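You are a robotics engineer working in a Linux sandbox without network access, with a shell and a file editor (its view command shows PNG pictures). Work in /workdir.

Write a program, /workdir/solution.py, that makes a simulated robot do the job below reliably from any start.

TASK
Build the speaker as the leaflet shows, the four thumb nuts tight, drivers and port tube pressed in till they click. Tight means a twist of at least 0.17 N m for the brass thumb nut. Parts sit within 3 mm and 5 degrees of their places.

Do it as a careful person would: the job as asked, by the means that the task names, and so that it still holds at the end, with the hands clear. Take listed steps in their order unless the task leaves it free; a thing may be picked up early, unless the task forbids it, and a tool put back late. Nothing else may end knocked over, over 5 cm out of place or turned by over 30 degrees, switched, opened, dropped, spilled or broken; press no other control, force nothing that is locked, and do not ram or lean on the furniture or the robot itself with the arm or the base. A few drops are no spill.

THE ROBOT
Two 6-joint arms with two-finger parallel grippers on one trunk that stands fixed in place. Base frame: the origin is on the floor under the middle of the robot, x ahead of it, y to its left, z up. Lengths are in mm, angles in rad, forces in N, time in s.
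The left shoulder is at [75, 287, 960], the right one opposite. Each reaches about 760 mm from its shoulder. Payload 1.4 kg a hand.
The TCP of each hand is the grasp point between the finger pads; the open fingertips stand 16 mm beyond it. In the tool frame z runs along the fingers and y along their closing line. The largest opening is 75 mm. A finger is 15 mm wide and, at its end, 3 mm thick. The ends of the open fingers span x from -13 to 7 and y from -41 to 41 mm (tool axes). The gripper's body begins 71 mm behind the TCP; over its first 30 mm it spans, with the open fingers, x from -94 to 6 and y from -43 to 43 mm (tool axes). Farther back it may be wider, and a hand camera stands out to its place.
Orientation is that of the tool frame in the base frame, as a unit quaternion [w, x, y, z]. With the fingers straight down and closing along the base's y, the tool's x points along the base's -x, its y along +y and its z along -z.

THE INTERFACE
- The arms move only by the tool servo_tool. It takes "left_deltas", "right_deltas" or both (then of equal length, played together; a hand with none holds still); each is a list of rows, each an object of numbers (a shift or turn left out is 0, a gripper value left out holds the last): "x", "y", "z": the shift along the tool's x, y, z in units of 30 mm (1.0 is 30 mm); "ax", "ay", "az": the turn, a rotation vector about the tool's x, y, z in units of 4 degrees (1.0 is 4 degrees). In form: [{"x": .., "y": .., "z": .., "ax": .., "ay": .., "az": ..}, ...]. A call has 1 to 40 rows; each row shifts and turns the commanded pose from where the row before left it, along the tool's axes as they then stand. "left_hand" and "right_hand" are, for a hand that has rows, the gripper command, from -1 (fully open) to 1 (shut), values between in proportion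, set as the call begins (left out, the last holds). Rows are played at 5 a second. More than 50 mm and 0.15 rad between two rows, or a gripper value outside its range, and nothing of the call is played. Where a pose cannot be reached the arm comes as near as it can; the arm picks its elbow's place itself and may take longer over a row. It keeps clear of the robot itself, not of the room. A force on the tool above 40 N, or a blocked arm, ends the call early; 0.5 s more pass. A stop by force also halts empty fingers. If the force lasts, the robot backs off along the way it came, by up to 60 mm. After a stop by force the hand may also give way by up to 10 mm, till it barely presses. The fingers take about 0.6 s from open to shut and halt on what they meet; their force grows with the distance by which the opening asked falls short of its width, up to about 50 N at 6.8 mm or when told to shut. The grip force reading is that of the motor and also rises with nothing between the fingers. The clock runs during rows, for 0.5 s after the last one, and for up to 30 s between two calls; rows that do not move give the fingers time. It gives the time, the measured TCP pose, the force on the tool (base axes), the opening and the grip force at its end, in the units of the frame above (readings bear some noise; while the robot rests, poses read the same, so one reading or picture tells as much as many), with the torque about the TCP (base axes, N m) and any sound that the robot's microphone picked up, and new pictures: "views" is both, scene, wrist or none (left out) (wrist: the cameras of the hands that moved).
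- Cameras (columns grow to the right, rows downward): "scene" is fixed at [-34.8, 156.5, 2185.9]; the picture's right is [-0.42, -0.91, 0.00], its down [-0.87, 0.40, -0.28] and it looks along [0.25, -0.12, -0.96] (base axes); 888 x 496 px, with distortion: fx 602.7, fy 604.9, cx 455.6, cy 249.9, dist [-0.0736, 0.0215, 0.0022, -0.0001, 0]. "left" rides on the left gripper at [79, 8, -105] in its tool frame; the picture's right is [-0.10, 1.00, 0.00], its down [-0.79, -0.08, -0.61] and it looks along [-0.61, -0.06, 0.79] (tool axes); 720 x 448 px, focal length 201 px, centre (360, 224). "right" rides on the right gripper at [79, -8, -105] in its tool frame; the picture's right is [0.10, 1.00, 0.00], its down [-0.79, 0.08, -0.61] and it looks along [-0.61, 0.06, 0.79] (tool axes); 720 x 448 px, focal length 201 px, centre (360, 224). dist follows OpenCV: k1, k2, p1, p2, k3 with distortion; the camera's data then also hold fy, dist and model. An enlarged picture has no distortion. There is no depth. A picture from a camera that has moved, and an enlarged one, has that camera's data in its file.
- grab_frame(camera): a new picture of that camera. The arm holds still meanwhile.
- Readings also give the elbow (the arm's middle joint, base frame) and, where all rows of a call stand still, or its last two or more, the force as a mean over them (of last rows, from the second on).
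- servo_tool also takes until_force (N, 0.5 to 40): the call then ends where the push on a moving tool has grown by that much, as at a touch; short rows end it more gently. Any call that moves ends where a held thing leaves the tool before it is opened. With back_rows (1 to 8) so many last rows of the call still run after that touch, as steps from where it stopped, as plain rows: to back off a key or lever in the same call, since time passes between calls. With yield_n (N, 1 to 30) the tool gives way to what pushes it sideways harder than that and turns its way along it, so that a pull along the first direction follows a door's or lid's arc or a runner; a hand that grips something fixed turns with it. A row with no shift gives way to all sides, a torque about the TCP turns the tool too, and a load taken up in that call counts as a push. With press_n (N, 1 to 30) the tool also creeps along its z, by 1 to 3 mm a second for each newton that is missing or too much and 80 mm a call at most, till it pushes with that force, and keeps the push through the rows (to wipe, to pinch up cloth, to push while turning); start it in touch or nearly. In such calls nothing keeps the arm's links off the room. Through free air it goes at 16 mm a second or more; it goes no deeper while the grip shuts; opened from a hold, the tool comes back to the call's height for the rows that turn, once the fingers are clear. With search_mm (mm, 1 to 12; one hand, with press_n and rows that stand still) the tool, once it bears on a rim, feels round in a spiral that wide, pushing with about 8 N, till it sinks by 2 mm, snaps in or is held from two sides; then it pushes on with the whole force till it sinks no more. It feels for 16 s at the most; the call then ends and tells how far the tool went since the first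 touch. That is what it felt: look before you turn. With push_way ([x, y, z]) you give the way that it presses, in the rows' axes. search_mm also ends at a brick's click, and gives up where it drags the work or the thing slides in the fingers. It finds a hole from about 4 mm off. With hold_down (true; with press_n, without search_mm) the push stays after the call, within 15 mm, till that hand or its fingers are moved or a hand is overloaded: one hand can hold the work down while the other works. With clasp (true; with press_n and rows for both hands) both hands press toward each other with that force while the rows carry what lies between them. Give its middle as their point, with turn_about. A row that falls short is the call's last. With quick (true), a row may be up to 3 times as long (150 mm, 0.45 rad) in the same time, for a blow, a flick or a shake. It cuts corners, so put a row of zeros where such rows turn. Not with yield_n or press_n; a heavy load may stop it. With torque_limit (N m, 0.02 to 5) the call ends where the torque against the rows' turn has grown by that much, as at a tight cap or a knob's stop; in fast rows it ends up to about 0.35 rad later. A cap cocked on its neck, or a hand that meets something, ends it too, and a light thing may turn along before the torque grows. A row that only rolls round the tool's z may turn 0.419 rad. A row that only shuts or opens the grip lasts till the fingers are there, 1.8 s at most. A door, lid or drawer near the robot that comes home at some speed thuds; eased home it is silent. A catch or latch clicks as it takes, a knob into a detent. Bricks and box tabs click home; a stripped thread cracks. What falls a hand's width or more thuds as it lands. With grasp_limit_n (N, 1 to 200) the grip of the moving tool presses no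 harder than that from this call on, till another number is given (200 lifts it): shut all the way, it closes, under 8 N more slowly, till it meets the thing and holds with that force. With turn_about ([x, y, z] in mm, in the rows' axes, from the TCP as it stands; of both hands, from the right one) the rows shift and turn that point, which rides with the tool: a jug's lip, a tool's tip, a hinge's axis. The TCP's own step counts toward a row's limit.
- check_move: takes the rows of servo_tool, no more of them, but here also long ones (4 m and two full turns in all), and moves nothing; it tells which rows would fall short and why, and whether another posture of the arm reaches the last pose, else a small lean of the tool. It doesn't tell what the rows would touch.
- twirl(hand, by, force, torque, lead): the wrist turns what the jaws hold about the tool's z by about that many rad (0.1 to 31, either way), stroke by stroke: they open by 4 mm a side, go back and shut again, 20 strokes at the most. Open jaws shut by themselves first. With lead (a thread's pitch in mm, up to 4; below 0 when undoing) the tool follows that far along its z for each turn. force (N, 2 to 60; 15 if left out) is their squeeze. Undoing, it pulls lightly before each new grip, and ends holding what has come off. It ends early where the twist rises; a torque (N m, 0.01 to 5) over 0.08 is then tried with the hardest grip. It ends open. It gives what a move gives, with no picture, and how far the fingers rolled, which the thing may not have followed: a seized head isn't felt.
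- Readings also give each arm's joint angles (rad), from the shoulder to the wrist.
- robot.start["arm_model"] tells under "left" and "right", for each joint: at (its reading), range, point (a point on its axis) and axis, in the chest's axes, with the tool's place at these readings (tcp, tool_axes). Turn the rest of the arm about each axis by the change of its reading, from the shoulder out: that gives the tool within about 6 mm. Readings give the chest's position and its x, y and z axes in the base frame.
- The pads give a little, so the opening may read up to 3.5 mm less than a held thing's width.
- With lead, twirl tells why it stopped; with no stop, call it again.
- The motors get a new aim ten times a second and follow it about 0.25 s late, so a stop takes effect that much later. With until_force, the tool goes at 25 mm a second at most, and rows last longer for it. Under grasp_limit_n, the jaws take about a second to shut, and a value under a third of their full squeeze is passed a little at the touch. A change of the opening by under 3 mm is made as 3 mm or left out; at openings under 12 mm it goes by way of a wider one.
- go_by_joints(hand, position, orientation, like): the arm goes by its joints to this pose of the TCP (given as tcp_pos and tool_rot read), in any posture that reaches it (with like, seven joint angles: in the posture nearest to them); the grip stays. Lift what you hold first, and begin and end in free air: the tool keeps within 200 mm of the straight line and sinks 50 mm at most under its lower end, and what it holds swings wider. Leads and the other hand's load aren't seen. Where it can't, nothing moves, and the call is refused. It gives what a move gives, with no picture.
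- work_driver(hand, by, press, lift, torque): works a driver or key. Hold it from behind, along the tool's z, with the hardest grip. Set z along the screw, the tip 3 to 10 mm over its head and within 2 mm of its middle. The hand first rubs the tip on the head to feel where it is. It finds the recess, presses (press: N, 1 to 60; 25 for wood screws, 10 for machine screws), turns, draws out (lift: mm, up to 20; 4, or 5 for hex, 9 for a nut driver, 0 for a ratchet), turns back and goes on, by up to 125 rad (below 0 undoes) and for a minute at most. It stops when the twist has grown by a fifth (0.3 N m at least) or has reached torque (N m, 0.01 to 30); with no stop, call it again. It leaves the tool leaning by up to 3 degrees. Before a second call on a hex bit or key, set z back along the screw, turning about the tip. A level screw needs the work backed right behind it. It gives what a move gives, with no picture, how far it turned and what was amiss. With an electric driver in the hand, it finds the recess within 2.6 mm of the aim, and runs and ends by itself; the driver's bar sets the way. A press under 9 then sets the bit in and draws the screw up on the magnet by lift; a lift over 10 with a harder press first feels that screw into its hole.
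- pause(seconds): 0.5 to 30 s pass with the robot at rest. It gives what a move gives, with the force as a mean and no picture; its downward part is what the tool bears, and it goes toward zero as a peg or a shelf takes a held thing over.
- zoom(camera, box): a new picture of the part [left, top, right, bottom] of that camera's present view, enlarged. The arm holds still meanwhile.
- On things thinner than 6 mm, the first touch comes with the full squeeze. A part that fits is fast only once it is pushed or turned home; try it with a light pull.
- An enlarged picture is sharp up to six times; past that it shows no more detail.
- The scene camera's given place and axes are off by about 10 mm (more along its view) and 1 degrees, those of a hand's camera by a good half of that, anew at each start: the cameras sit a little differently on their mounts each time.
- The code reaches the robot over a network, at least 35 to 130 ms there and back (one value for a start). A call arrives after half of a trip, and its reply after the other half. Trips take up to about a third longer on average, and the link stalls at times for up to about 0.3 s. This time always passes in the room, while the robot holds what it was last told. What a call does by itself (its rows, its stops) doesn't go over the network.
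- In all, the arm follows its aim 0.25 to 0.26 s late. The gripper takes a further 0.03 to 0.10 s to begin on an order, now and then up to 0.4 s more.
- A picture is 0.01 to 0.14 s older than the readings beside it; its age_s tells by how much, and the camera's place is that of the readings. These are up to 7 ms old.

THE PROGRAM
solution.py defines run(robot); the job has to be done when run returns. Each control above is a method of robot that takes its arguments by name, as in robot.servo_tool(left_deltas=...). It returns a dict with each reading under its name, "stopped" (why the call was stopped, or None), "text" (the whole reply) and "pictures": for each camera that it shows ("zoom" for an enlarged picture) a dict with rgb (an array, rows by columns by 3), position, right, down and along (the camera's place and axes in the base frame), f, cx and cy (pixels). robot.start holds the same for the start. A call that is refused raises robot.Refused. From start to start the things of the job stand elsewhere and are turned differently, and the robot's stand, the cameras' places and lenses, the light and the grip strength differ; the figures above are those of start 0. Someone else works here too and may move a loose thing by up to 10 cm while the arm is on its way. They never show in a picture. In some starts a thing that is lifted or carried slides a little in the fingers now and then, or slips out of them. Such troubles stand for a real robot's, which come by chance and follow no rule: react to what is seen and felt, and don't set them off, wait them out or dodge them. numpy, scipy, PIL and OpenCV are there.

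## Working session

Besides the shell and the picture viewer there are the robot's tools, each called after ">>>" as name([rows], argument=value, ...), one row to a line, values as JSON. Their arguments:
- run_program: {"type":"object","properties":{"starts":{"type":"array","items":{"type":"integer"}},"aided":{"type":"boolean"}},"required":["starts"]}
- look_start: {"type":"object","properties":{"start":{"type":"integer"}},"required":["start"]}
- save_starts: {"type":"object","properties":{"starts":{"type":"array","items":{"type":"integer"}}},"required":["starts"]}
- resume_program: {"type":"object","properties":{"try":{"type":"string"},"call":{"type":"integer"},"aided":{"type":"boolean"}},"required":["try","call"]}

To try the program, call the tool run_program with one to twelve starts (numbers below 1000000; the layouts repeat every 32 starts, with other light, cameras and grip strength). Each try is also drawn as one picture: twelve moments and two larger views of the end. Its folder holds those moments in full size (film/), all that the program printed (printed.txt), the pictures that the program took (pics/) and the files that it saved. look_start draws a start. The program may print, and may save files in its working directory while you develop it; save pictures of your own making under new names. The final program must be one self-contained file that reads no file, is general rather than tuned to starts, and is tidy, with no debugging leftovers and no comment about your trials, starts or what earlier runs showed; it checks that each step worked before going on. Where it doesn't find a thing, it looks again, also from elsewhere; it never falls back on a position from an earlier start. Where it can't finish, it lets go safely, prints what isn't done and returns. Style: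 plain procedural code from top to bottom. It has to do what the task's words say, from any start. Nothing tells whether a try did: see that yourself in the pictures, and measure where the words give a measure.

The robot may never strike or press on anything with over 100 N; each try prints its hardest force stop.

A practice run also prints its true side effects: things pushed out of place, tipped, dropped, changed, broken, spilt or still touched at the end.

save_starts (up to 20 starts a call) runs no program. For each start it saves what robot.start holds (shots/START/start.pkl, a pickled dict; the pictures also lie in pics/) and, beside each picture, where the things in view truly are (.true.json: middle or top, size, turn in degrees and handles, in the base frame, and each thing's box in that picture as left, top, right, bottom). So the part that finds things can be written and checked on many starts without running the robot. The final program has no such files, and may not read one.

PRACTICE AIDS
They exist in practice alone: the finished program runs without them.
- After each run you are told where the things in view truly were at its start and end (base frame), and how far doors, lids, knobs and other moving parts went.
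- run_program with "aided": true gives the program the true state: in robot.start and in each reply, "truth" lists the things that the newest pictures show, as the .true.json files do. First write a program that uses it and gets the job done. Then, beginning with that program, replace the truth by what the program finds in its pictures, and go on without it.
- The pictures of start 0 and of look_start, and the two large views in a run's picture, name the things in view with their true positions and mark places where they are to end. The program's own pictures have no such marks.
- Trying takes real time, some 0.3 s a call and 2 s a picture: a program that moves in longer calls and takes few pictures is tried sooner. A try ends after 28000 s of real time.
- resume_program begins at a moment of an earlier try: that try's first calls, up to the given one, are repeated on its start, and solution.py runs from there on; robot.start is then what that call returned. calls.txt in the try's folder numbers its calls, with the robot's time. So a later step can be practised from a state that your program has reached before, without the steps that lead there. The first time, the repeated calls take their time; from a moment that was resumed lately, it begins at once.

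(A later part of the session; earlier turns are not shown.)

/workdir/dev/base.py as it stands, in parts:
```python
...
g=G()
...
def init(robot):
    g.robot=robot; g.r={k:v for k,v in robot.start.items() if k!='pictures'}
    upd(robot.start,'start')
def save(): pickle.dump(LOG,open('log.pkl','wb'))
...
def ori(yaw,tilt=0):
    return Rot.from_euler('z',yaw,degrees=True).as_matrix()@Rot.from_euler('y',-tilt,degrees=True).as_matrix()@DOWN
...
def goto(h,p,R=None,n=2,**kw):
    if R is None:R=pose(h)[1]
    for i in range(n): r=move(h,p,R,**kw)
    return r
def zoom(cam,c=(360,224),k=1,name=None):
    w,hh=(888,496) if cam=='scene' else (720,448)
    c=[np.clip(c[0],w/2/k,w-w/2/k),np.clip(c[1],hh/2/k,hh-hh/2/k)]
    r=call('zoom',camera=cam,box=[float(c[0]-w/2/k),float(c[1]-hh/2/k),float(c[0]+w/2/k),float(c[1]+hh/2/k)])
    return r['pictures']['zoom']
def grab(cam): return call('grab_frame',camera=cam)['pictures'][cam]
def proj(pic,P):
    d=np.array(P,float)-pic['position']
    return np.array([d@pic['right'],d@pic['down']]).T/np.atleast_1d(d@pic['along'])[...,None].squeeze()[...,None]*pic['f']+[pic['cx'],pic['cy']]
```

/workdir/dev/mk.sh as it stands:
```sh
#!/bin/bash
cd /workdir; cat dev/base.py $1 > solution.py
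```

```bash
cd /workdir/runs/006_start7; grep -v "^\[{'name" printed.txt | cut -c1-300 | head -28; ls pics | grep png; cat > /workdir/dev/mont.py <<'E'
import sys,cv2,numpy as np
out,cols,scale=sys.argv[1],int(sys.argv[2]),float(sys.argv[3])
ims=[]
for f in sys.argv[4:]:
    im=cv2.imread(f); im=cv2.resize(im,(int(720*scale),int(448*scale)),interpolation=cv2.INTER_AREA)
    cv2.putText(im,f.split('/')[-1][:-4],(5,14),0,0.45,(0,255,255),1); ims.append(im)
while len(ims)%cols: ims.append(np.zeros_like(ims[0]))
cv2.imwrite(out,np.vstack([np.hstack(ims[i:i+cols]) for i in range(0,len(ims),cols)]))
E
python3 /workdir/dev/mont.py /workdir/dev/a.png 2 1 $(ls pics/*.png | tail -8)
```

```text
[301.1 392.1 984.2]
t2.0 left to [400. 260. 950.] err [-2.5  1.5 -0.1] [ 0.   -0.23  0.11] F [-2.0, 0.2, -1.4] w 74.9
time_s: 2.0
left_tcp_pos: [397.5, 261.5, 949.9]
left_tool_rot: [0.002, -0.001, 1.0, 0.0]
left_force: [-2.0, 0.2, -1.4]
left_wrist_torque: [-0.01, 0.0, 0.02]
left_width: 74.9
left_grasp_force: 0.1
left_joint angles: [0.099, 0.433, 0.0, 1.415, 1.29, 1.573, 0.101]
left_elbow: [190.1, 287.2, 1199.8]
right_tcp_pos: [203.2, -520.1, 987.1]
right_tool_rot: [0.0, 0.0, 1.0, -0.009]
right_force: [0.9, -0.5, 0.1]
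right_wrist_torque: [0.0, -0.01, 0.01]
right_width: 74.9
right_grasp_force: 0.2
right_joint angles: [-0.859, 0.051, 0.0, 1.744, 1.333, 1.581, -0.859]
right_elbow: [82.1, -325.0, 1223.9]
left joints allow a turn about the tool's z of: [2.269, -1.92]
chest position: [-0.0, -0.2, 959.9]
chest axes: [[1.0, 0.0, 0.0], [0.0, 1.0, 0.0], [0.0, 0.0, 1.0]] ['stopped', 'text', 'time_s', 'left_tcp_pos', 'left_tool_rot', 'left_force', 'left_wrist_torque', 'left_width', 'left_grasp_force', 'left_joint angles', 'left_elbow', 'right_tcp_pos', 'right_tool_rot', 'right_force', 'right_wrist_torque
t3.0 left to [400. 260. 950.] err [ 1.6 -0.1 -0.7] [0.   0.11 0.  ] F [-1.6, 1.0, -1.4] w 74.9
t4.0 left to [400. 260. 950.] err [ 1.5  0.3 -0.2] [0.   0.11 0.  ] F [-1.1, 0.6, -0.1] w 74.9
t5.0 left to [400. 260. 950.] err [ 0.4 -0.7 -0.7] [ 0.11  0.34 -0.11] F [1.6, 0.5, 0.7] w 74.9
[400.4 259.3 949.3]
[400.4 259.3 949.3]
taken ['stopped', 'text', 'taken', 'truth', 'pictures']
000_left.png
000_right.png
000_scene.png
008_left.png
066_left.png
067_zoom.png
068_zoom.png
075_left.png
076_zoom.png
082_left.png
083_zoom.png
084_zoom.png
```

View /workdir/dev/a.png

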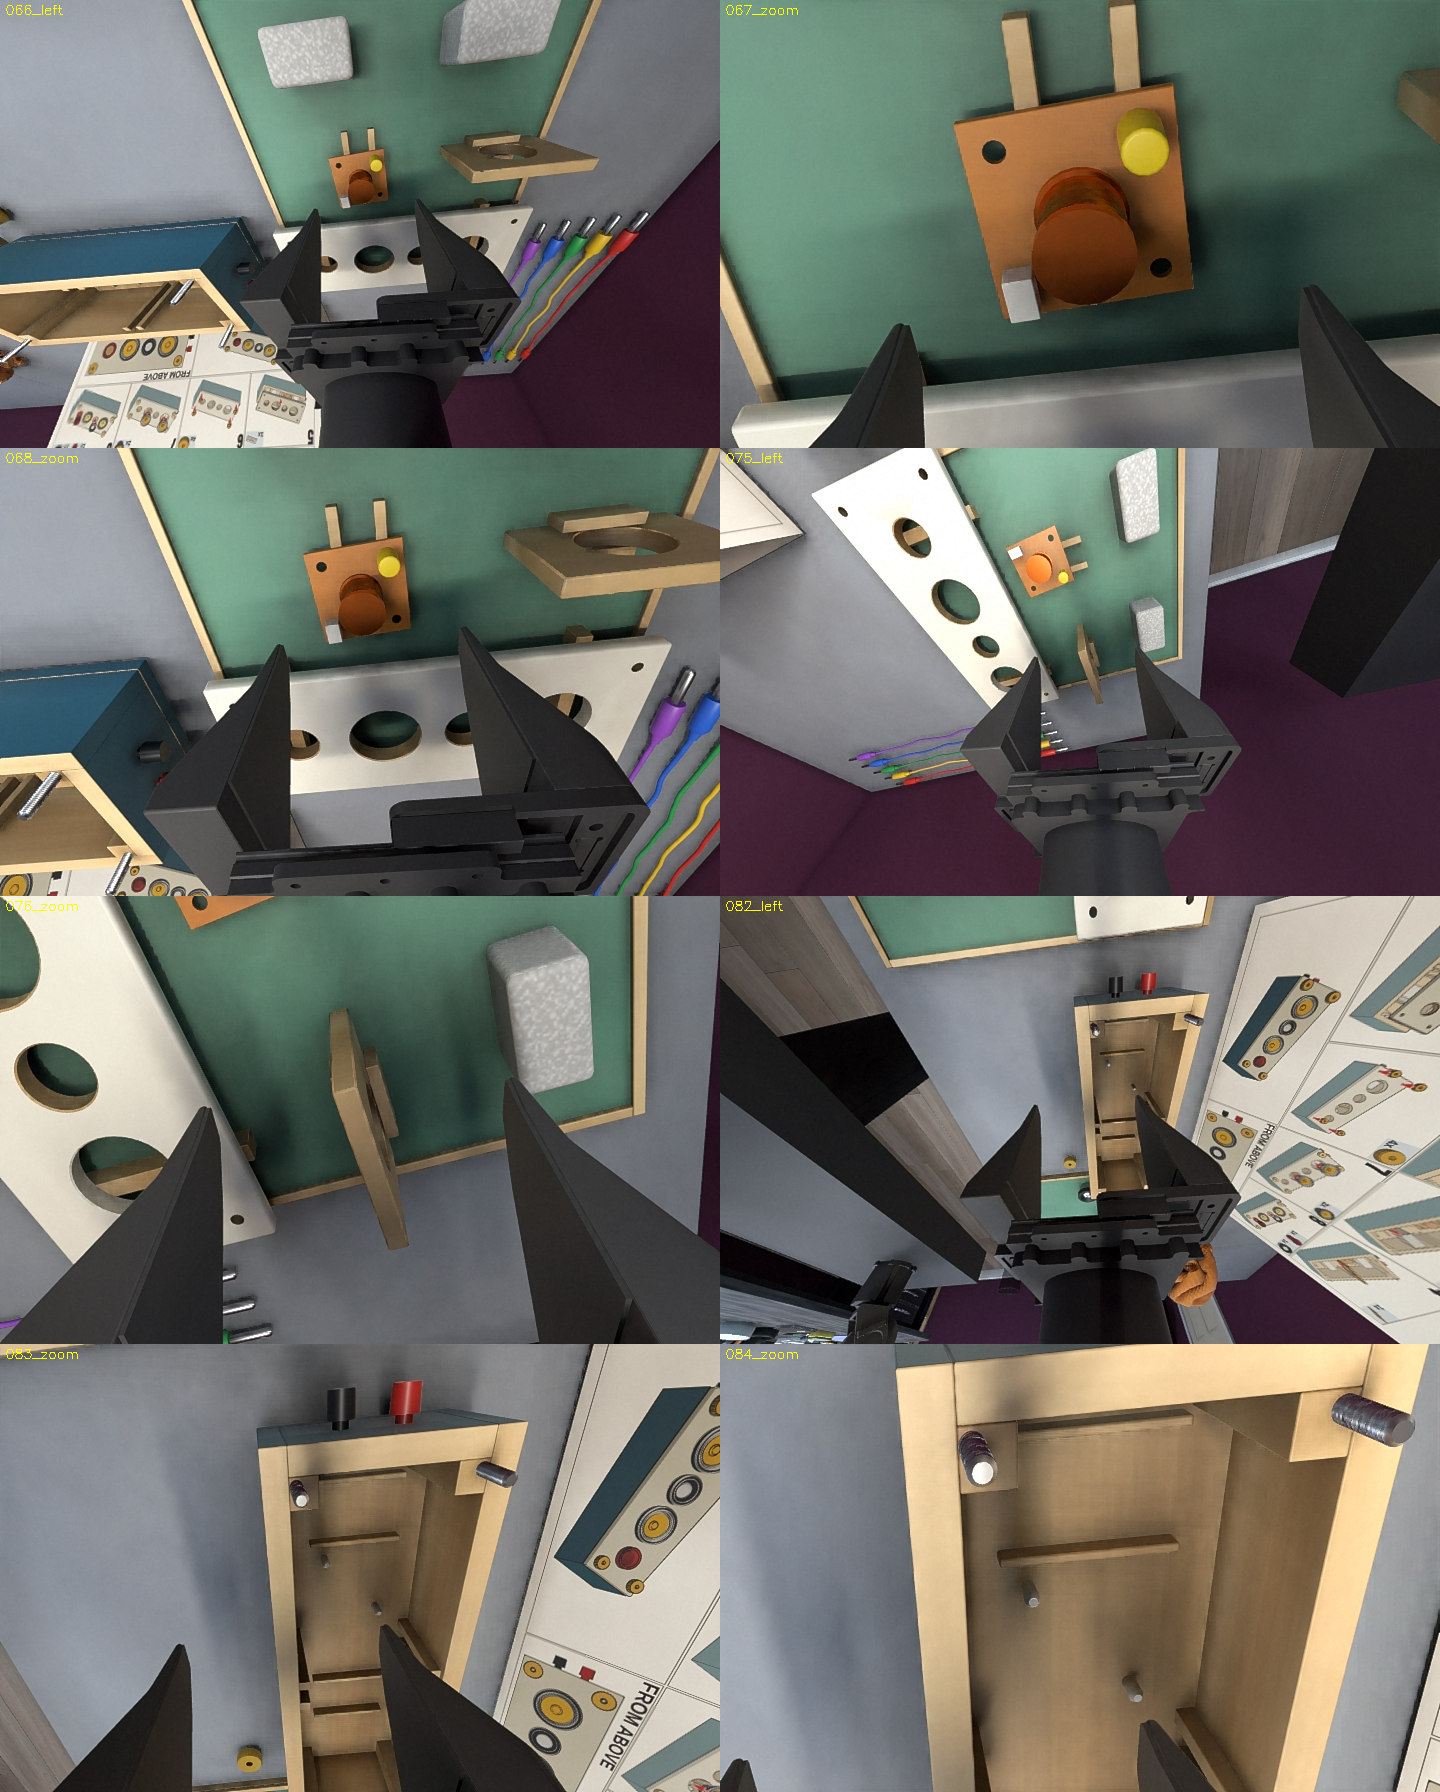

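```bash
cd /workdir; cat > dev/e2.py <<'E'
def look(h,P,k):
    pic=grab(h); return zoom(h,proj(pic,P),k)
def run(robot):
    init(robot)
    T=robot.start['truth']
    # gripper shape: right hand pointing down, left camera looks from its side
    h='right'
    goto(h,[330,-200,1000],ori(0))
    for yaw,wid in ((0,-1),(0,1),(90,1),(90,-1)):
        goto('right',[330,-30,1010],ori(yaw),right_hand=wid,hold=4)
        if wid==-1 and yaw==0:
            goto('left',[300,200,1000],ori(0))
            goto('left',[330,130,1030],ori(-90,45))
            print(g.r['left_joint angles'])
        look('left',[330,-30,1060],2)
        zoom('right',(360,260),2.5)
    goto('left',[330,300,1000],ori(0))
    goto('right',[330,-200,950],ori(0))
    goto(h,[350,-290,800],ori(0,20))
    look(h,[314,-290,751],6)
    look(h,[325,-242,751],6)
    look(h,[415,-224,755],6)
    goto(h,[400,-340,800],ori(0,35))
    look(h,[502,-363,768],4)
    look(h,[499,-161,761],6)
    look(h,[604,-304,765],6)
    look(h,[415,-224,755],6)
    goto(h,[400,-340,880],ori(0,20))
    goto(h,[540,-330,850],ori(0,10))
    look(h,[502,-363,768],4)
    look(h,[499,-161,761],6)
    look(h,[604,-304,765],6)
    save()
E
dev/mk.sh dev/e2.py
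```

```text
(no output)
```

>>> run_program(starts=[15])

```text
start 15: the program crashed; ended at 0 s after 0 calls; force stops 0; side effects: none; picture: runs/007_start15/film.png
truly, at the start (base frame, mm): speaker cabinet middle [581.0, 53.0, 794.0], turned -89.0 degrees; crossover middle [476.0, 262.0, 765.0], turned -141.0 degrees; window brace middle [453.0, 460.0, 782.0], turned -86.0 degrees; damping pad middle [365.0, 445.0, 768.0], turned 124.0 degrees; damping pad middle [389.0, 374.0, 768.0], turned -106.0 degrees; speaker baffle middle [577.0, 384.0, 768.0], turned -86.0 degrees; woofer middle [585.0, -155.0, 768.0], turned -27.0 degrees; woofer middle [502.0, -363.0, 768.0], turned -22.0 degrees; tweeter middle [499.0, -161.0, 761.0], turned 128.0 degrees; port tube middle [604.0, -304.0, 765.0], turned 144.0 degrees; brass thumb nut middle [415.0, -224.0, 755.0], turned 103.0 degrees; brass thumb nut middle [398.0, -62.0, 747.0], turned 36.0 degrees; brass thumb nut middle [314.0, -290.0, 751.0], turned -88.0 degrees; brass thumb nut middle [325.0, -242.0, 750.0], turned -16.0 degrees; driver parts board middle [495.0, -262.0, 746.0], turned -90.0 degrees; cabinet parts board middle [490.0, 377.0, 753.0], turned -86.0 degrees
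truly, at the end (base frame, mm): speaker cabinet middle [581.0, 53.0, 794.0], turned -89.0 degrees; crossover middle [476.0, 262.0, 765.0], turned -141.0 degrees; window brace middle [453.0, 460.0, 782.0], turned -86.0 degrees; damping pad middle [365.0, 445.0, 768.0], turned 124.0 degrees; damping pad middle [389.0, 374.0, 768.0], turned -106.0 degrees; speaker baffle middle [577.0, 384.0, 768.0], turned -86.0 degrees; woofer middle [585.0, -155.0, 768.0], turned -27.0 degrees; woofer middle [502.0, -363.0, 768.0], turned -22.0 degrees; tweeter middle [499.0, -161.0, 761.0], turned 128.0 degrees; port tube middle [604.0, -304.0, 765.0], turned 144.0 degrees; brass thumb nut middle [415.0, -224.0, 755.0], turned 103.0 degrees; brass thumb nut middle [398.0, -62.0, 747.0], turned 36.0 degrees; brass thumb nut middle [314.0, -290.0, 751.0], turned -88.0 degrees; brass thumb nut middle [325.0, -242.0, 750.0], turned -16.0 degrees; driver parts board middle [495.0, -262.0, 746.0], turned -90.0 degrees; cabinet parts board middle [490.0, 377.0, 753.0], turned -86.0 degrees
Traceback (most recent call last):
  File "solution.py", line 61, in run
    T=robot.start['truth']
      ~~~~~~~~~~~^^^^^^^^^
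KeyError: 'truth'
```

>>> run_program(starts=[15], aided=true)

```text
start 15: the program ran to its end; ended at 39 s after 58 calls; force stops 0; side effects: none; picture: runs/008_start15/film.png
truly, at the start (base frame, mm): speaker cabinet middle [581.0, 53.0, 794.0], turned -89.0 degrees; crossover middle [476.0, 262.0, 765.0], turned -141.0 degrees; window brace middle [453.0, 460.0, 782.0], turned -86.0 degrees; damping pad middle [365.0, 445.0, 768.0], turned 124.0 degrees; damping pad middle [389.0, 374.0, 768.0], turned -106.0 degrees; speaker baffle middle [577.0, 384.0, 768.0], turned -86.0 degrees; woofer middle [585.0, -155.0, 768.0], turned -27.0 degrees; woofer middle [502.0, -363.0, 768.0], turned -22.0 degrees; tweeter middle [499.0, -161.0, 761.0], turned 128.0 degrees; port tube middle [604.0, -304.0, 765.0], turned 144.0 degrees; brass thumb nut middle [415.0, -224.0, 755.0], turned 103.0 degrees; brass thumb nut middle [398.0, -62.0, 747.0], turned 36.0 degrees; brass thumb nut middle [314.0, -290.0, 751.0], turned -88.0 degrees; brass thumb nut middle [325.0, -242.0, 750.0], turned -16.0 degrees; driver parts board middle [495.0, -262.0, 746.0], turned -90.0 degrees; cabinet parts board middle [490.0, 377.0, 753.0], turned -86.0 degrees
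truly, at the end (base frame, mm): speaker cabinet middle [581.0, 53.0, 794.0], turned -89.0 degrees; crossover middle [476.0, 262.0, 765.0], turned -141.0 degrees; damping pad middle [365.0, 445.0, 768.0], turned 124.0 degrees; damping pad middle [389.0, 374.0, 768.0], turned -106.0 degrees; speaker baffle middle [577.0, 384.0, 768.0], turned -86.0 degrees; woofer middle [585.0, -155.0, 768.0], turned -27.0 degrees; woofer middle [502.0, -363.0, 768.0], turned -22.0 degrees; tweeter middle [499.0, -161.0, 761.0], turned 128.0 degrees; port tube middle [604.0, -304.0, 765.0], turned 144.0 degrees; brass thumb nut middle [415.0, -224.0, 755.0], turned 103.0 degrees; brass thumb nut middle [398.0, -62.0, 747.0], turned 36.0 degrees; brass thumb nut middle [314.0, -290.0, 751.0], turned -88.0 degrees; brass thumb nut middle [325.0, -242.0, 750.0], turned -16.0 degrees; driver parts board middle [495.0, -262.0, 746.0], turned -90.0 degrees; band t-shirt middle [743.0, -551.0, 784.0], its own corners (two of the hem, then the upper outer ends) [[735.0, -458.0, 743.0], [761.0, -562.0, 742.0], [614.0, -471.0, 752.0], [802.0, -483.0, 741.0]], the middle of its top edge [711.0, -662.0, 745.0], 12% lying open; cabinet parts board middle [490.0, 377.0, 753.0], turned -86.0 degrees
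30.  -30. 1010.] err [  0.3 -50.   -1.4] [ 0.46 -0.34 -0.11] F [-0.8, -1.1, -0.4] w 74.9
t4.7 right to [ 330.  -30. 1010.] err [  0.3 -41.4  -2.3] [ 0.46 -0.34 -0.11] F [-3.4, -2.1, -2.2] w 74.9
t7.2 left to [ 300.  200. 1000.] err [-1.3 -1.5  0.6] [-0.11 -0.34  0.11] F [-1.5, 0.7, -1.9] w 74.9
t8.2 left to [ 300.  200. 1000.] err [-0.4 -0.1  0.2] [ 0.11  0.   -0.23] F [-1.4, 0.3, -0.3] w 74.9
t11.9 left to [ 330.  130. 1030.] err [ 0.1  1.6 -1. ] [-0.08  0.42  0.18] F [-1.7, -1.0, -0.9] w 74.9
t12.9 left to [ 330.  130. 1030.] err [1.3 0.6 0.3] [-0.    0.07 -0.03] F [-2.7, 0.5, -1.6] w 74.9
[0.297, -0.028, 0.0, 1.735, 1.154, 0.827, -1.164]
t14.3 right to [ 330.  -30. 1010.] err [ -0.9 -33.1  -3.7] [ 0.69 -0.46  0.  ] F [-0.7, -0.3, -1.3] w 0.0
t15.1 right to [ 330.  -30. 1010.] err [ -2.5 -23.9  -4.6] [ 0.57 -0.92  0.  ] F [-2.3, -1.9, -2.0] w 0.0
t16.4 right to [ 330.  -30. 1010.] err [ -1.2 -21.3  -6.6] [  1.49  -0.26 -77.59] F [3.7, 3.7, 3.1] w 0.0
t17.4 right to [ 330.  -30. 1010.] err [ -1.9 -19.5  -7.4] [  1.72  -0.34 -67.85] F [2.7, 1.3, 1.4] w 0.0
t18.7 right to [ 330.  -30. 1010.] err [ -2.7 -17.3  -9.8] [  1.51  -0.34 -54.61] F [-1.0, -0.6, -1.6] w 74.9
t19.7 right to [ 330.  -30. 1010.] err [ -3.3 -15.1  -9.1] [  1.75  -0.58 -47.69] F [3.1, 1.8, 2.5] w 74.9
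t23.6 left to [ 330.  300. 1000.] err [-1.4 -2.8 -1.6] [-0.11 -0.46 -0.23] F [-1.1, -0.8, -1.0] w 74.9
t24.6 left to [ 330.  300. 1000.] err [1.1 0.7 0.6] [-0.11 -0.23  0.23] F [-1.6, -0.8, 0.3] w 74.9
t26.7 right to [ 330. -200.  950.] err [ 2.4 -0.1 -1.4] [-0.11  0.34  0.92] F [1.6, 0.8, 0.4] w 74.9
t27.7 right to [ 330. -200.  950.] err [ 0.1  0.3 -0.8] [ 0.    0.   -0.11] F [0.5, 0.7, 1.0] w 74.9
t29.6 right to [ 350. -290.  800.] err [-0.8  0.4  2.5] [ 0.06 -0.04 -0.34] F [0.2, 0.9, 0.4] w 74.9
t30.6 right to [ 350. -290.  800.] err [-0.7  0.  -0.6] [-0.23 -0.17 -0.04] F [0.0, 0.5, 0.5] w 74.9
t32.3 right to [ 400. -340.  800.] err [2.4 1.8 0.1] [ 0.22 -0.17  0.07] F [1.1, 0.4, 0.9] w 74.9
t33.3 right to [ 400. -340.  800.] err [-0.6  0.8 -1.6] [0.33 0.2  0.1 ] F [2.2, 0.5, -0.4] w 74.9
t35.1 right to [ 400. -340.  880.] err [-4.5 -0.8  0.7] [-0.07  0.08 -0.25] F [-2.8, 1.4, -1.0] w 74.9
t36.1 right to [ 400. -340.  880.] err [ 1.9 -1.   1.4] [-0.23 -0.15 -0.04] F [-1.7, -1.2, 0.1] w 74.9
t37.8 right to [ 540. -330.  850.] err [ 0.  -0.8  1. ] [ 0.32 -0.21  0.26] F [-5.1, 0.2, -2.2] w 74.9
t38.8 right to [ 540. -330.  850.] err [1.8 0.2 0.4] [ 0.32 -0.33  0.26] F [0.0, 0.0, 0.0] w 74.9
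```

```bash
cd /workdir/runs/008_start15; ls pics | grep png | tr '\n' ' '; Z=($(ls pics/*zoom.png)); python3 /workdir/dev/mont.py /workdir/dev/a.png 3 0.8 ${Z[@]:0:18}
```

```text
000_left.png 000_right.png 000_scene.png 011_left.png 012_zoom.png 013_zoom.png 016_left.png 017_zoom.png 018_zoom.png 021_left.png 022_zoom.png 023_zoom.png 027_left.png 028_zoom.png 029_zoom.png 038_right.png 039_zoom.png 040_right.png 041_zoom.png 042_right.png 043_zoom.png 046_right.png 047_zoom.png 048_right.png 049_zoom.png 050_right.png 051_zoom.png 052_right.png 053_zoom.png 059_right.png 060_zoom.png 061_right.png 062_zoom.png 063_right.png 064_zoom.png 
```

View /workdir/dev/a.png

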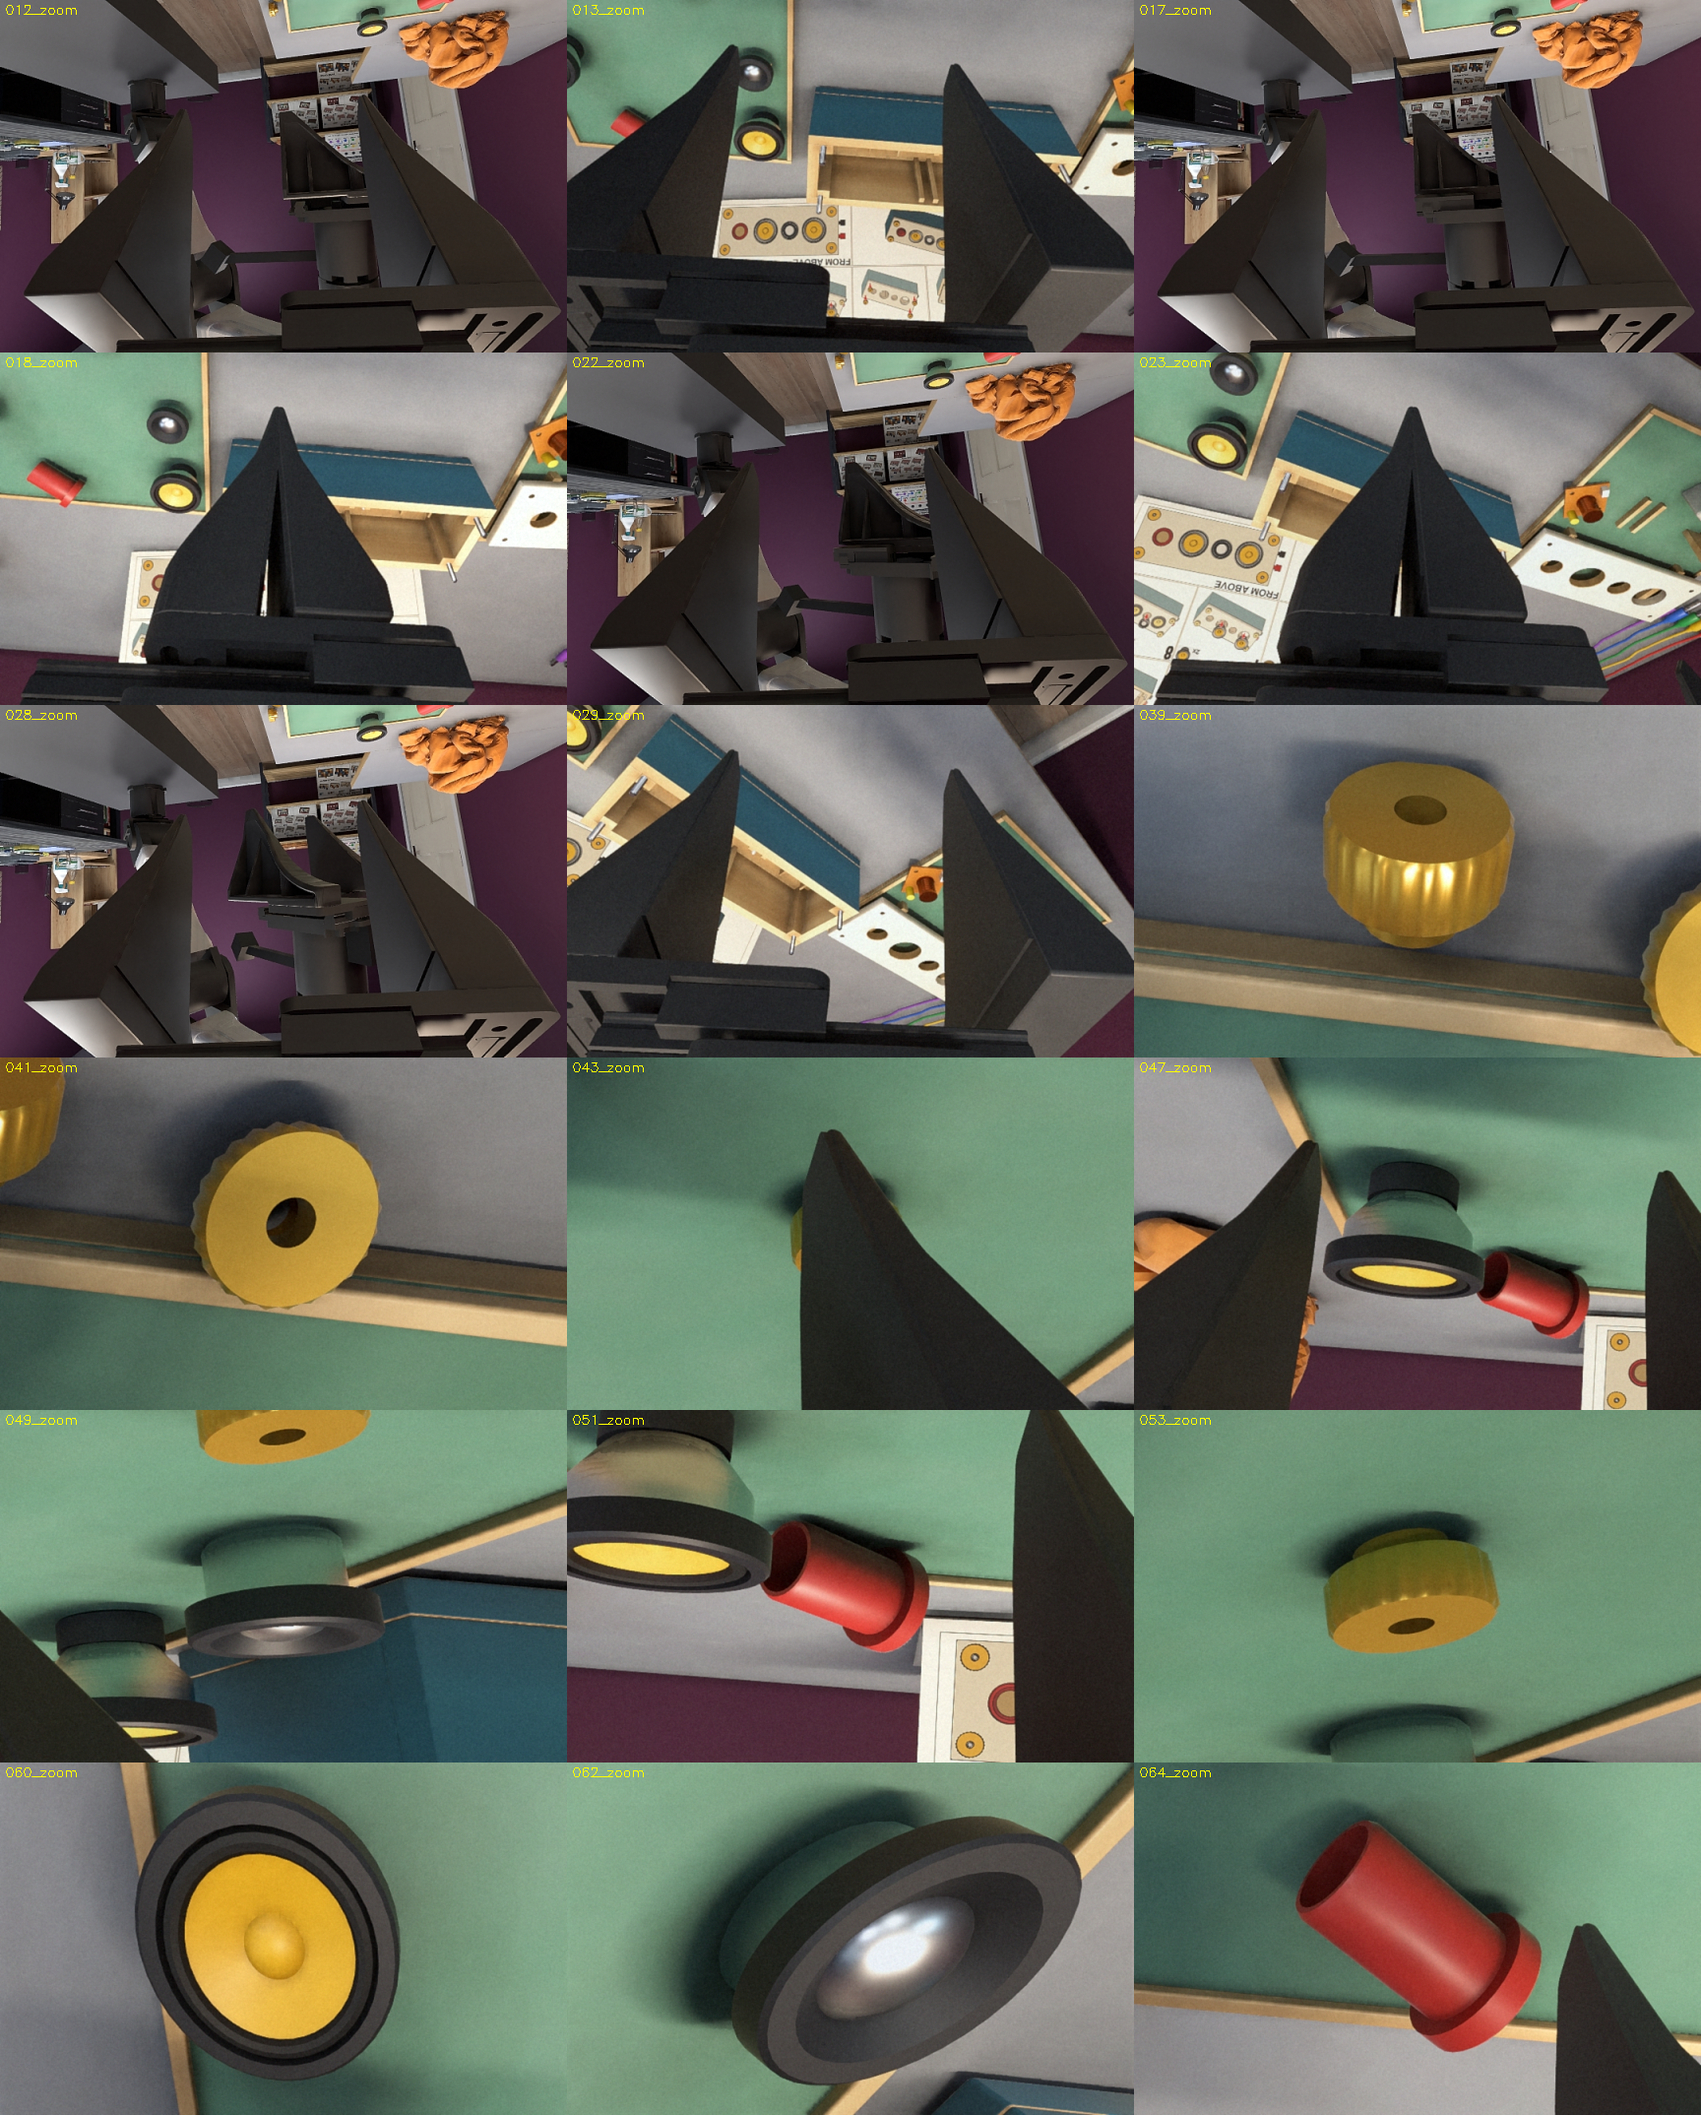

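```bash
cd /workdir
cat > dev/e3.py <<'E'
def look(h,P,k):
    pic=grab(h); return zoom(h,proj(pic,P),k)
def run(robot):
    init(robot)
    goto('left',[250,450,1050],ori(0))
    goto('right',[330,-300,1000],ori(0))
    # side views of the right gripper by the scene camera
    for yaw,wid in ((-35,1),(55,1),(55,-1)):
        goto('right',[250,-520,900],ori(yaw),right_hand=wid,hold=4)
        pic=grab('scene'); c=proj(pic,[250,-520,960])
        zoom('scene',c,2.5)
    save()
E
dev/mk.sh dev/e3.py; python3 -c "
import pickle
for s in (14,21,13,29):
  d=pickle.load(open(f'shots/{s}/start.pkl','rb'))['pictures']['scene']; print(s,{k:v for k,v in d.items() if k!='rgb'})"
```

```text
14 {'position': array([-358.6, -968.2, 1283.2]), 'right': array([ 0.8254, -0.5645,  0.    ]), 'down': array([-0.1843, -0.2695, -0.9452]), 'along': array([ 0.5335,  0.7802, -0.3265]), 'f': 633.7, 'cx': 455.6, 'cy': 249.9, 'fy': 636.0, 'dist': array([-0.0736,  0.0215,  0.0022, -0.0001,  0.    ]), 'model': 'radial', 'age_s': 0.044}
21 {'position': array([  20.5, -940.6, 1207.7]), 'right': array([ 0.9265, -0.3762,  0.    ]), 'down': array([-0.1445, -0.356 , -0.9232]), 'along': array([ 0.3473,  0.8554, -0.3843]), 'f': 595.4, 'cx': 455.6, 'cy': 249.9, 'fy': 597.6, 'dist': array([-0.0736,  0.0215,  0.0022, -0.0001,  0.    ]), 'model': 'radial', 'age_s': 0.116}
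13 {'position': array([ -90.2,  486.6, 1661.1]), 'right': array([-0.6788, -0.7343,  0.    ]), 'down': array([-0.6022,  0.5567, -0.5722]), 'along': array([ 0.4202, -0.3884, -0.8201]), 'f': 435.4, 'cx': 455.6, 'cy': 249.9, 'fy': 437.0, 'dist': array([-0.0736,  0.0215,  0.0022, -0.0001,  0.    ]), 'model': 'radial', 'age_s': 0.101}
29 {'position': array([  49. , -494.9, 1659.7]), 'right': array([ 0.9191, -0.394 ,  0.    ]), 'down': array([-0.3183, -0.7425, -0.5894]), 'along': array([ 0.2322,  0.5418, -0.8078]), 'f': 534.4, 'cx': 455.6, 'cy': 249.9, 'fy': 536.3, 'dist': array([-0.0736,  0.0215,  0.0022, -0.0001,  0.    ]), 'model': 'radial', 'age_s': 0.033}
```

```bash
cd /workdir; cat > dev/e3.py <<'E'
def look(h,P,k):
    pic=grab(h); return zoom(h,proj(pic,P),k)
def run(robot):
    init(robot)
    goto('left',[250,450,1050],ori(0))
    goto('right',[330,-400,1000],ori(0))
    for yaw,wid in ((-34,1),(56,1),(56,-1)):
        goto('right',[300,-520,1000],ori(yaw),right_hand=wid,hold=4)
        pic=grab('scene'); c=proj(pic,[300,-520,1070])
        zoom('scene',c,2.0)
    goto('right',[200,-550,1050],ori(0))
    # cabinet views
    goto('left',[300,200,1000],ori(0))
    C=[370,-79,800]
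    for p,yaw,t in (([330,60,1000],-20,0),([330,0,930],-40,0),([350,-79,930],0,10),([420,-79,900],0,15),([370,-79,900],-90,10),([300,-79,900],-130,10),([430,-60,900],-100,20),([280,-79,900],0,0),([330,-79,880],30,10)):
        goto('left',p,ori(yaw,t)); pic=grab('left'); zoom('left',proj(pic,C),1.8)
    goto('left',[350,100,950],ori(0))
    for p,yaw,t in (([440,158,880],0,0),([480,158,860],-80,0),([480,158,860],70,0),([355,130,850],-60,0),([355,130,850],60,0),([355,200,860],0,0)):
        goto('left',p,ori(yaw,t)); pic=grab('left'); zoom('left',proj(pic,[470,158,774] if p[0]>400 else [355,94,770]),1.8 if p[0]>400 else 4)
    save()
E
dev/mk.sh dev/e3.py
```

```text
(no output)
```

>>> run_program(starts=[21], aided=true)

```text
start 21: the program ran to its end; ended at 84 s after 82 calls; force stops 0; side effects: none; picture: runs/009_start21/film.png
truly, at the start (base frame, mm): speaker cabinet middle [370.0, -79.0, 794.0], turned -178.0 degrees; crossover middle [355.0, 94.0, 767.0], turned -108.0 degrees; window brace middle [356.0, 248.0, 782.0], turned -92.0 degrees; damping pad middle [275.0, 226.0, 768.0], turned -2.0 degrees; damping pad middle [278.0, 92.0, 768.0], turned 149.0 degrees; speaker baffle middle [471.0, 158.0, 768.0], turned -92.0 degrees; woofer middle [522.0, -359.0, 768.0], turned 44.0 degrees; woofer middle [325.0, -494.0, 768.0], turned 160.0 degrees; tweeter middle [512.0, -216.0, 753.0], turned -57.0 degrees; port tube middle [377.0, -400.0, 765.0], turned -14.0 degrees; brass thumb nut middle [300.0, -286.0, 755.0], turned 7.0 degrees; brass thumb nut middle [364.0, -220.0, 747.0], turned 44.0 degrees; brass thumb nut middle [518.0, -465.0, 755.0], turned -95.0 degrees; brass thumb nut middle [248.0, -297.0, 755.0],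 turned -41.0 degrees; driver parts board middle [395.0, -412.0, 746.0], turned -90.0 degrees; cabinet parts board middle [383.0, 162.0, 753.0], turned -92.0 degrees
truly, at the end (base frame, mm): speaker cabinet middle [370.0, -79.0, 794.0], turned -178.0 degrees; crossover middle [355.0, 94.0, 767.0], turned -108.0 degrees; window brace middle [356.0, 248.0, 782.0], turned -92.0 degrees; damping pad middle [275.0, 226.0, 768.0], turned -2.0 degrees; damping pad middle [278.0, 92.0, 768.0], turned 149.0 degrees; speaker baffle middle [471.0, 158.0, 768.0], turned -92.0 degrees; woofer middle [522.0, -359.0, 768.0], turned 44.0 degrees; woofer middle [325.0, -494.0, 768.0], turned 160.0 degrees; tweeter middle [512.0, -216.0, 753.0], turned -57.0 degrees; port tube middle [377.0, -400.0, 765.0], turned -14.0 degrees; brass thumb nut middle [300.0, -286.0, 755.0], turned 7.0 degrees; brass thumb nut middle [364.0, -220.0, 747.0], turned 44.0 degrees; brass thumb nut middle [518.0, -465.0, 755.0], turned -95.0 degrees; brass thumb nut middle [248.0, -297.0, 755.0], turned -41.0 degrees; cabinet parts board middle [383.0, 162.0, 753.0], turned -92.0 degrees; purple plug middle [502.0, 414.0, 747.0], turned -90.0 degrees
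8   9.6] [-0.14  1.22  0.21] F [1.2, -1.4, 0.2] w 74.9
t35.4 left to [420. -79. 900.] err [-16.2   1.5   4.2] [-0.14  1.11  0.21] F [-1.1, 1.2, 0.2] w 74.9
t39.1 left to [370. -79. 900.] err [ 4.8  1.8 -4. ] [ 0.75 -0.29  0.43] F [-0.1, 0.9, -0.8] w 74.9
t40.0 left to [370. -79. 900.] err [ 0.6  0.3 -2.2] [ 0.18  0.06 -0.25] F [0.5, -0.9, -0.3] w 74.9
t42.1 left to [300. -79. 900.] err [ 0.2 -0.4  1. ] [-0.22 -0.09  0.16] F [1.3, -2.2, 1.2] w 74.9
t43.0 left to [300. -79. 900.] err [-0.7  1.2  0.9] [-0.12 -0.04  0.15] F [1.2, -2.2, 0.4] w 74.9
t44.9 left to [430. -60. 900.] err [ 1.2 -5.3 11.2] [-0.91 -1.48 -0.68] F [-0.2, -0.4, 1.4] w 74.9
t45.8 left to [430. -60. 900.] err [-2.8  0.3 -7.5] [ 0.74  1.16 -0.35] F [0.0, 0.1, -0.5] w 74.9
t49.7 left to [280. -79. 900.] err [ 1.4  0.1 -4.3] [-0.23  0.46  0.34] F [-1.5, 2.8, -0.9] w 74.9
t50.6 left to [280. -79. 900.] err [-1.   1.2 -1.5] [0.34 0.34 0.  ] F [-0.1, -0.1, -0.1] w 74.9
t52.5 left to [330. -79. 880.] err [-2.2 -0.8  7.2] [-0.51 -0.34 -0.61] F [-2.3, 2.7, -0.6] w 74.9
t53.4 left to [330. -79. 880.] err [ 0.8 -0.7  0.6] [-0.02 -0.22  0.13] F [-1.7, 3.0, -0.7] w 74.9
t55.7 left to [350. 100. 950.] err [-0.6  0.6 -3.9] [0.69 0.11 0.69] F [-4.5, 1.6, -1.9] w 74.9
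t56.6 left to [350. 100. 950.] err [-0.8  0.6 -2. ] [-0.11  0.34 -0.11] F [-0.3, 0.6, -0.1] w 74.9
t58.4 left to [440. 158. 880.] err [-0.4 -1.2  6.6] [-0.11 -0.23  0.  ] F [-3.1, 0.8, -0.3] w 74.9
t59.3 left to [440. 158. 880.] err [ 3.  -1.   1.7] [-0.23 -0.8  -0.11] F [0.6, -0.8, 1.1] w 74.9
t62.6 left to [480. 158. 860.] err [-0.6  2.4 -5.1] [0.02 0.73 0.39] F [-3.1, 1.1, 0.2] w 74.9
t63.5 left to [480. 158. 860.] err [-1.6 -0.6 -3.7] [ 0.37  0.44 -0.02] F [0.7, 0.7, -1.1] w 74.9
t68.8 left to [480. 158. 860.] err [ 0.7 -1.6  3.5] [-0.28 -0.2  -0.62] F [7.0, -1.5, 0.6] w 74.9
t69.7 left to [480. 158. 860.] err [0.9 0.  2. ] [ 0.04 -0.25  0.21] F [1.9, 0.1, 0.6] w 74.9
t74.4 left to [355. 130. 850.] err [ 1.   1.1 -1.2] [0.06 0.1  0.67] F [1.7, -1.8, 0.1] w 74.9
t75.3 left to [355. 130. 850.] err [-1.1  0.6 -0.6] [-0.04  0.16 -0.  ] F [0.7, -1.2, 0.0] w 74.9
t79.8 left to [355. 130. 850.] err [ 0.2 -1.6  0.2] [-0.2  -0.11 -0.92] F [-1.4, 0.4, 0.0] w 74.9
t80.7 left to [355. 130. 850.] err [ 1.1 -0.4  0.3] [ 0.02 -0.26  0.16] F [-0.1, -0.7, 0.3] w 74.9
t83.4 left to [355. 200. 860.] err [-2.7 -0.1 -0.6] [0.23 0.23 0.23] F [-0.3, 0.6, -0.7] w 74.9
t84.3 left to [355. 200. 860.] err [0.6 0.4 1.5] [ 0.11 -0.11  0.23] F [-1.6, -1.0, 0.0] w 74.9
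```

```bash
cd /workdir/runs/009_start21; Z=($(ls pics/*zoom.png)); echo ${Z[@]}; python3 -c "
import cv2,numpy as np,sys
ims=[cv2.imread(f)[:,200:700] for f in sys.argv[1:]]
ims=[(255*(i/255.)**0.55).astype('uint8') for i in ims]
cv2.imwrite('/workdir/dev/b.png',np.hstack(ims))" ${Z[@]:0:3}; cat ${Z[0]%.png}.json;  python3 /workdir/dev/mont.py /workdir/dev/a.png 3 0.6 ${Z[@]:3:15}
```

```text
pics/009_zoom.png pics/014_zoom.png pics/018_zoom.png pics/027_zoom.png pics/032_zoom.png pics/036_zoom.png pics/041_zoom.png pics/045_zoom.png pics/050_zoom.png pics/054_zoom.png pics/059_zoom.png pics/063_zoom.png pics/070_zoom.png pics/075_zoom.png pics/080_zoom.png pics/085_zoom.png pics/090_zoom.png pics/094_zoom.png
{"position": [20.5, -940.6, 1207.7], "right": [0.9265, -0.3762, 0.0], "down": [-0.1445, -0.356, -0.9232], "along": [0.3473, 0.8554, -0.3843], "f": 1159.1, "cx": 205.4, "cy": 397.9, "age_s": 0.096}
```

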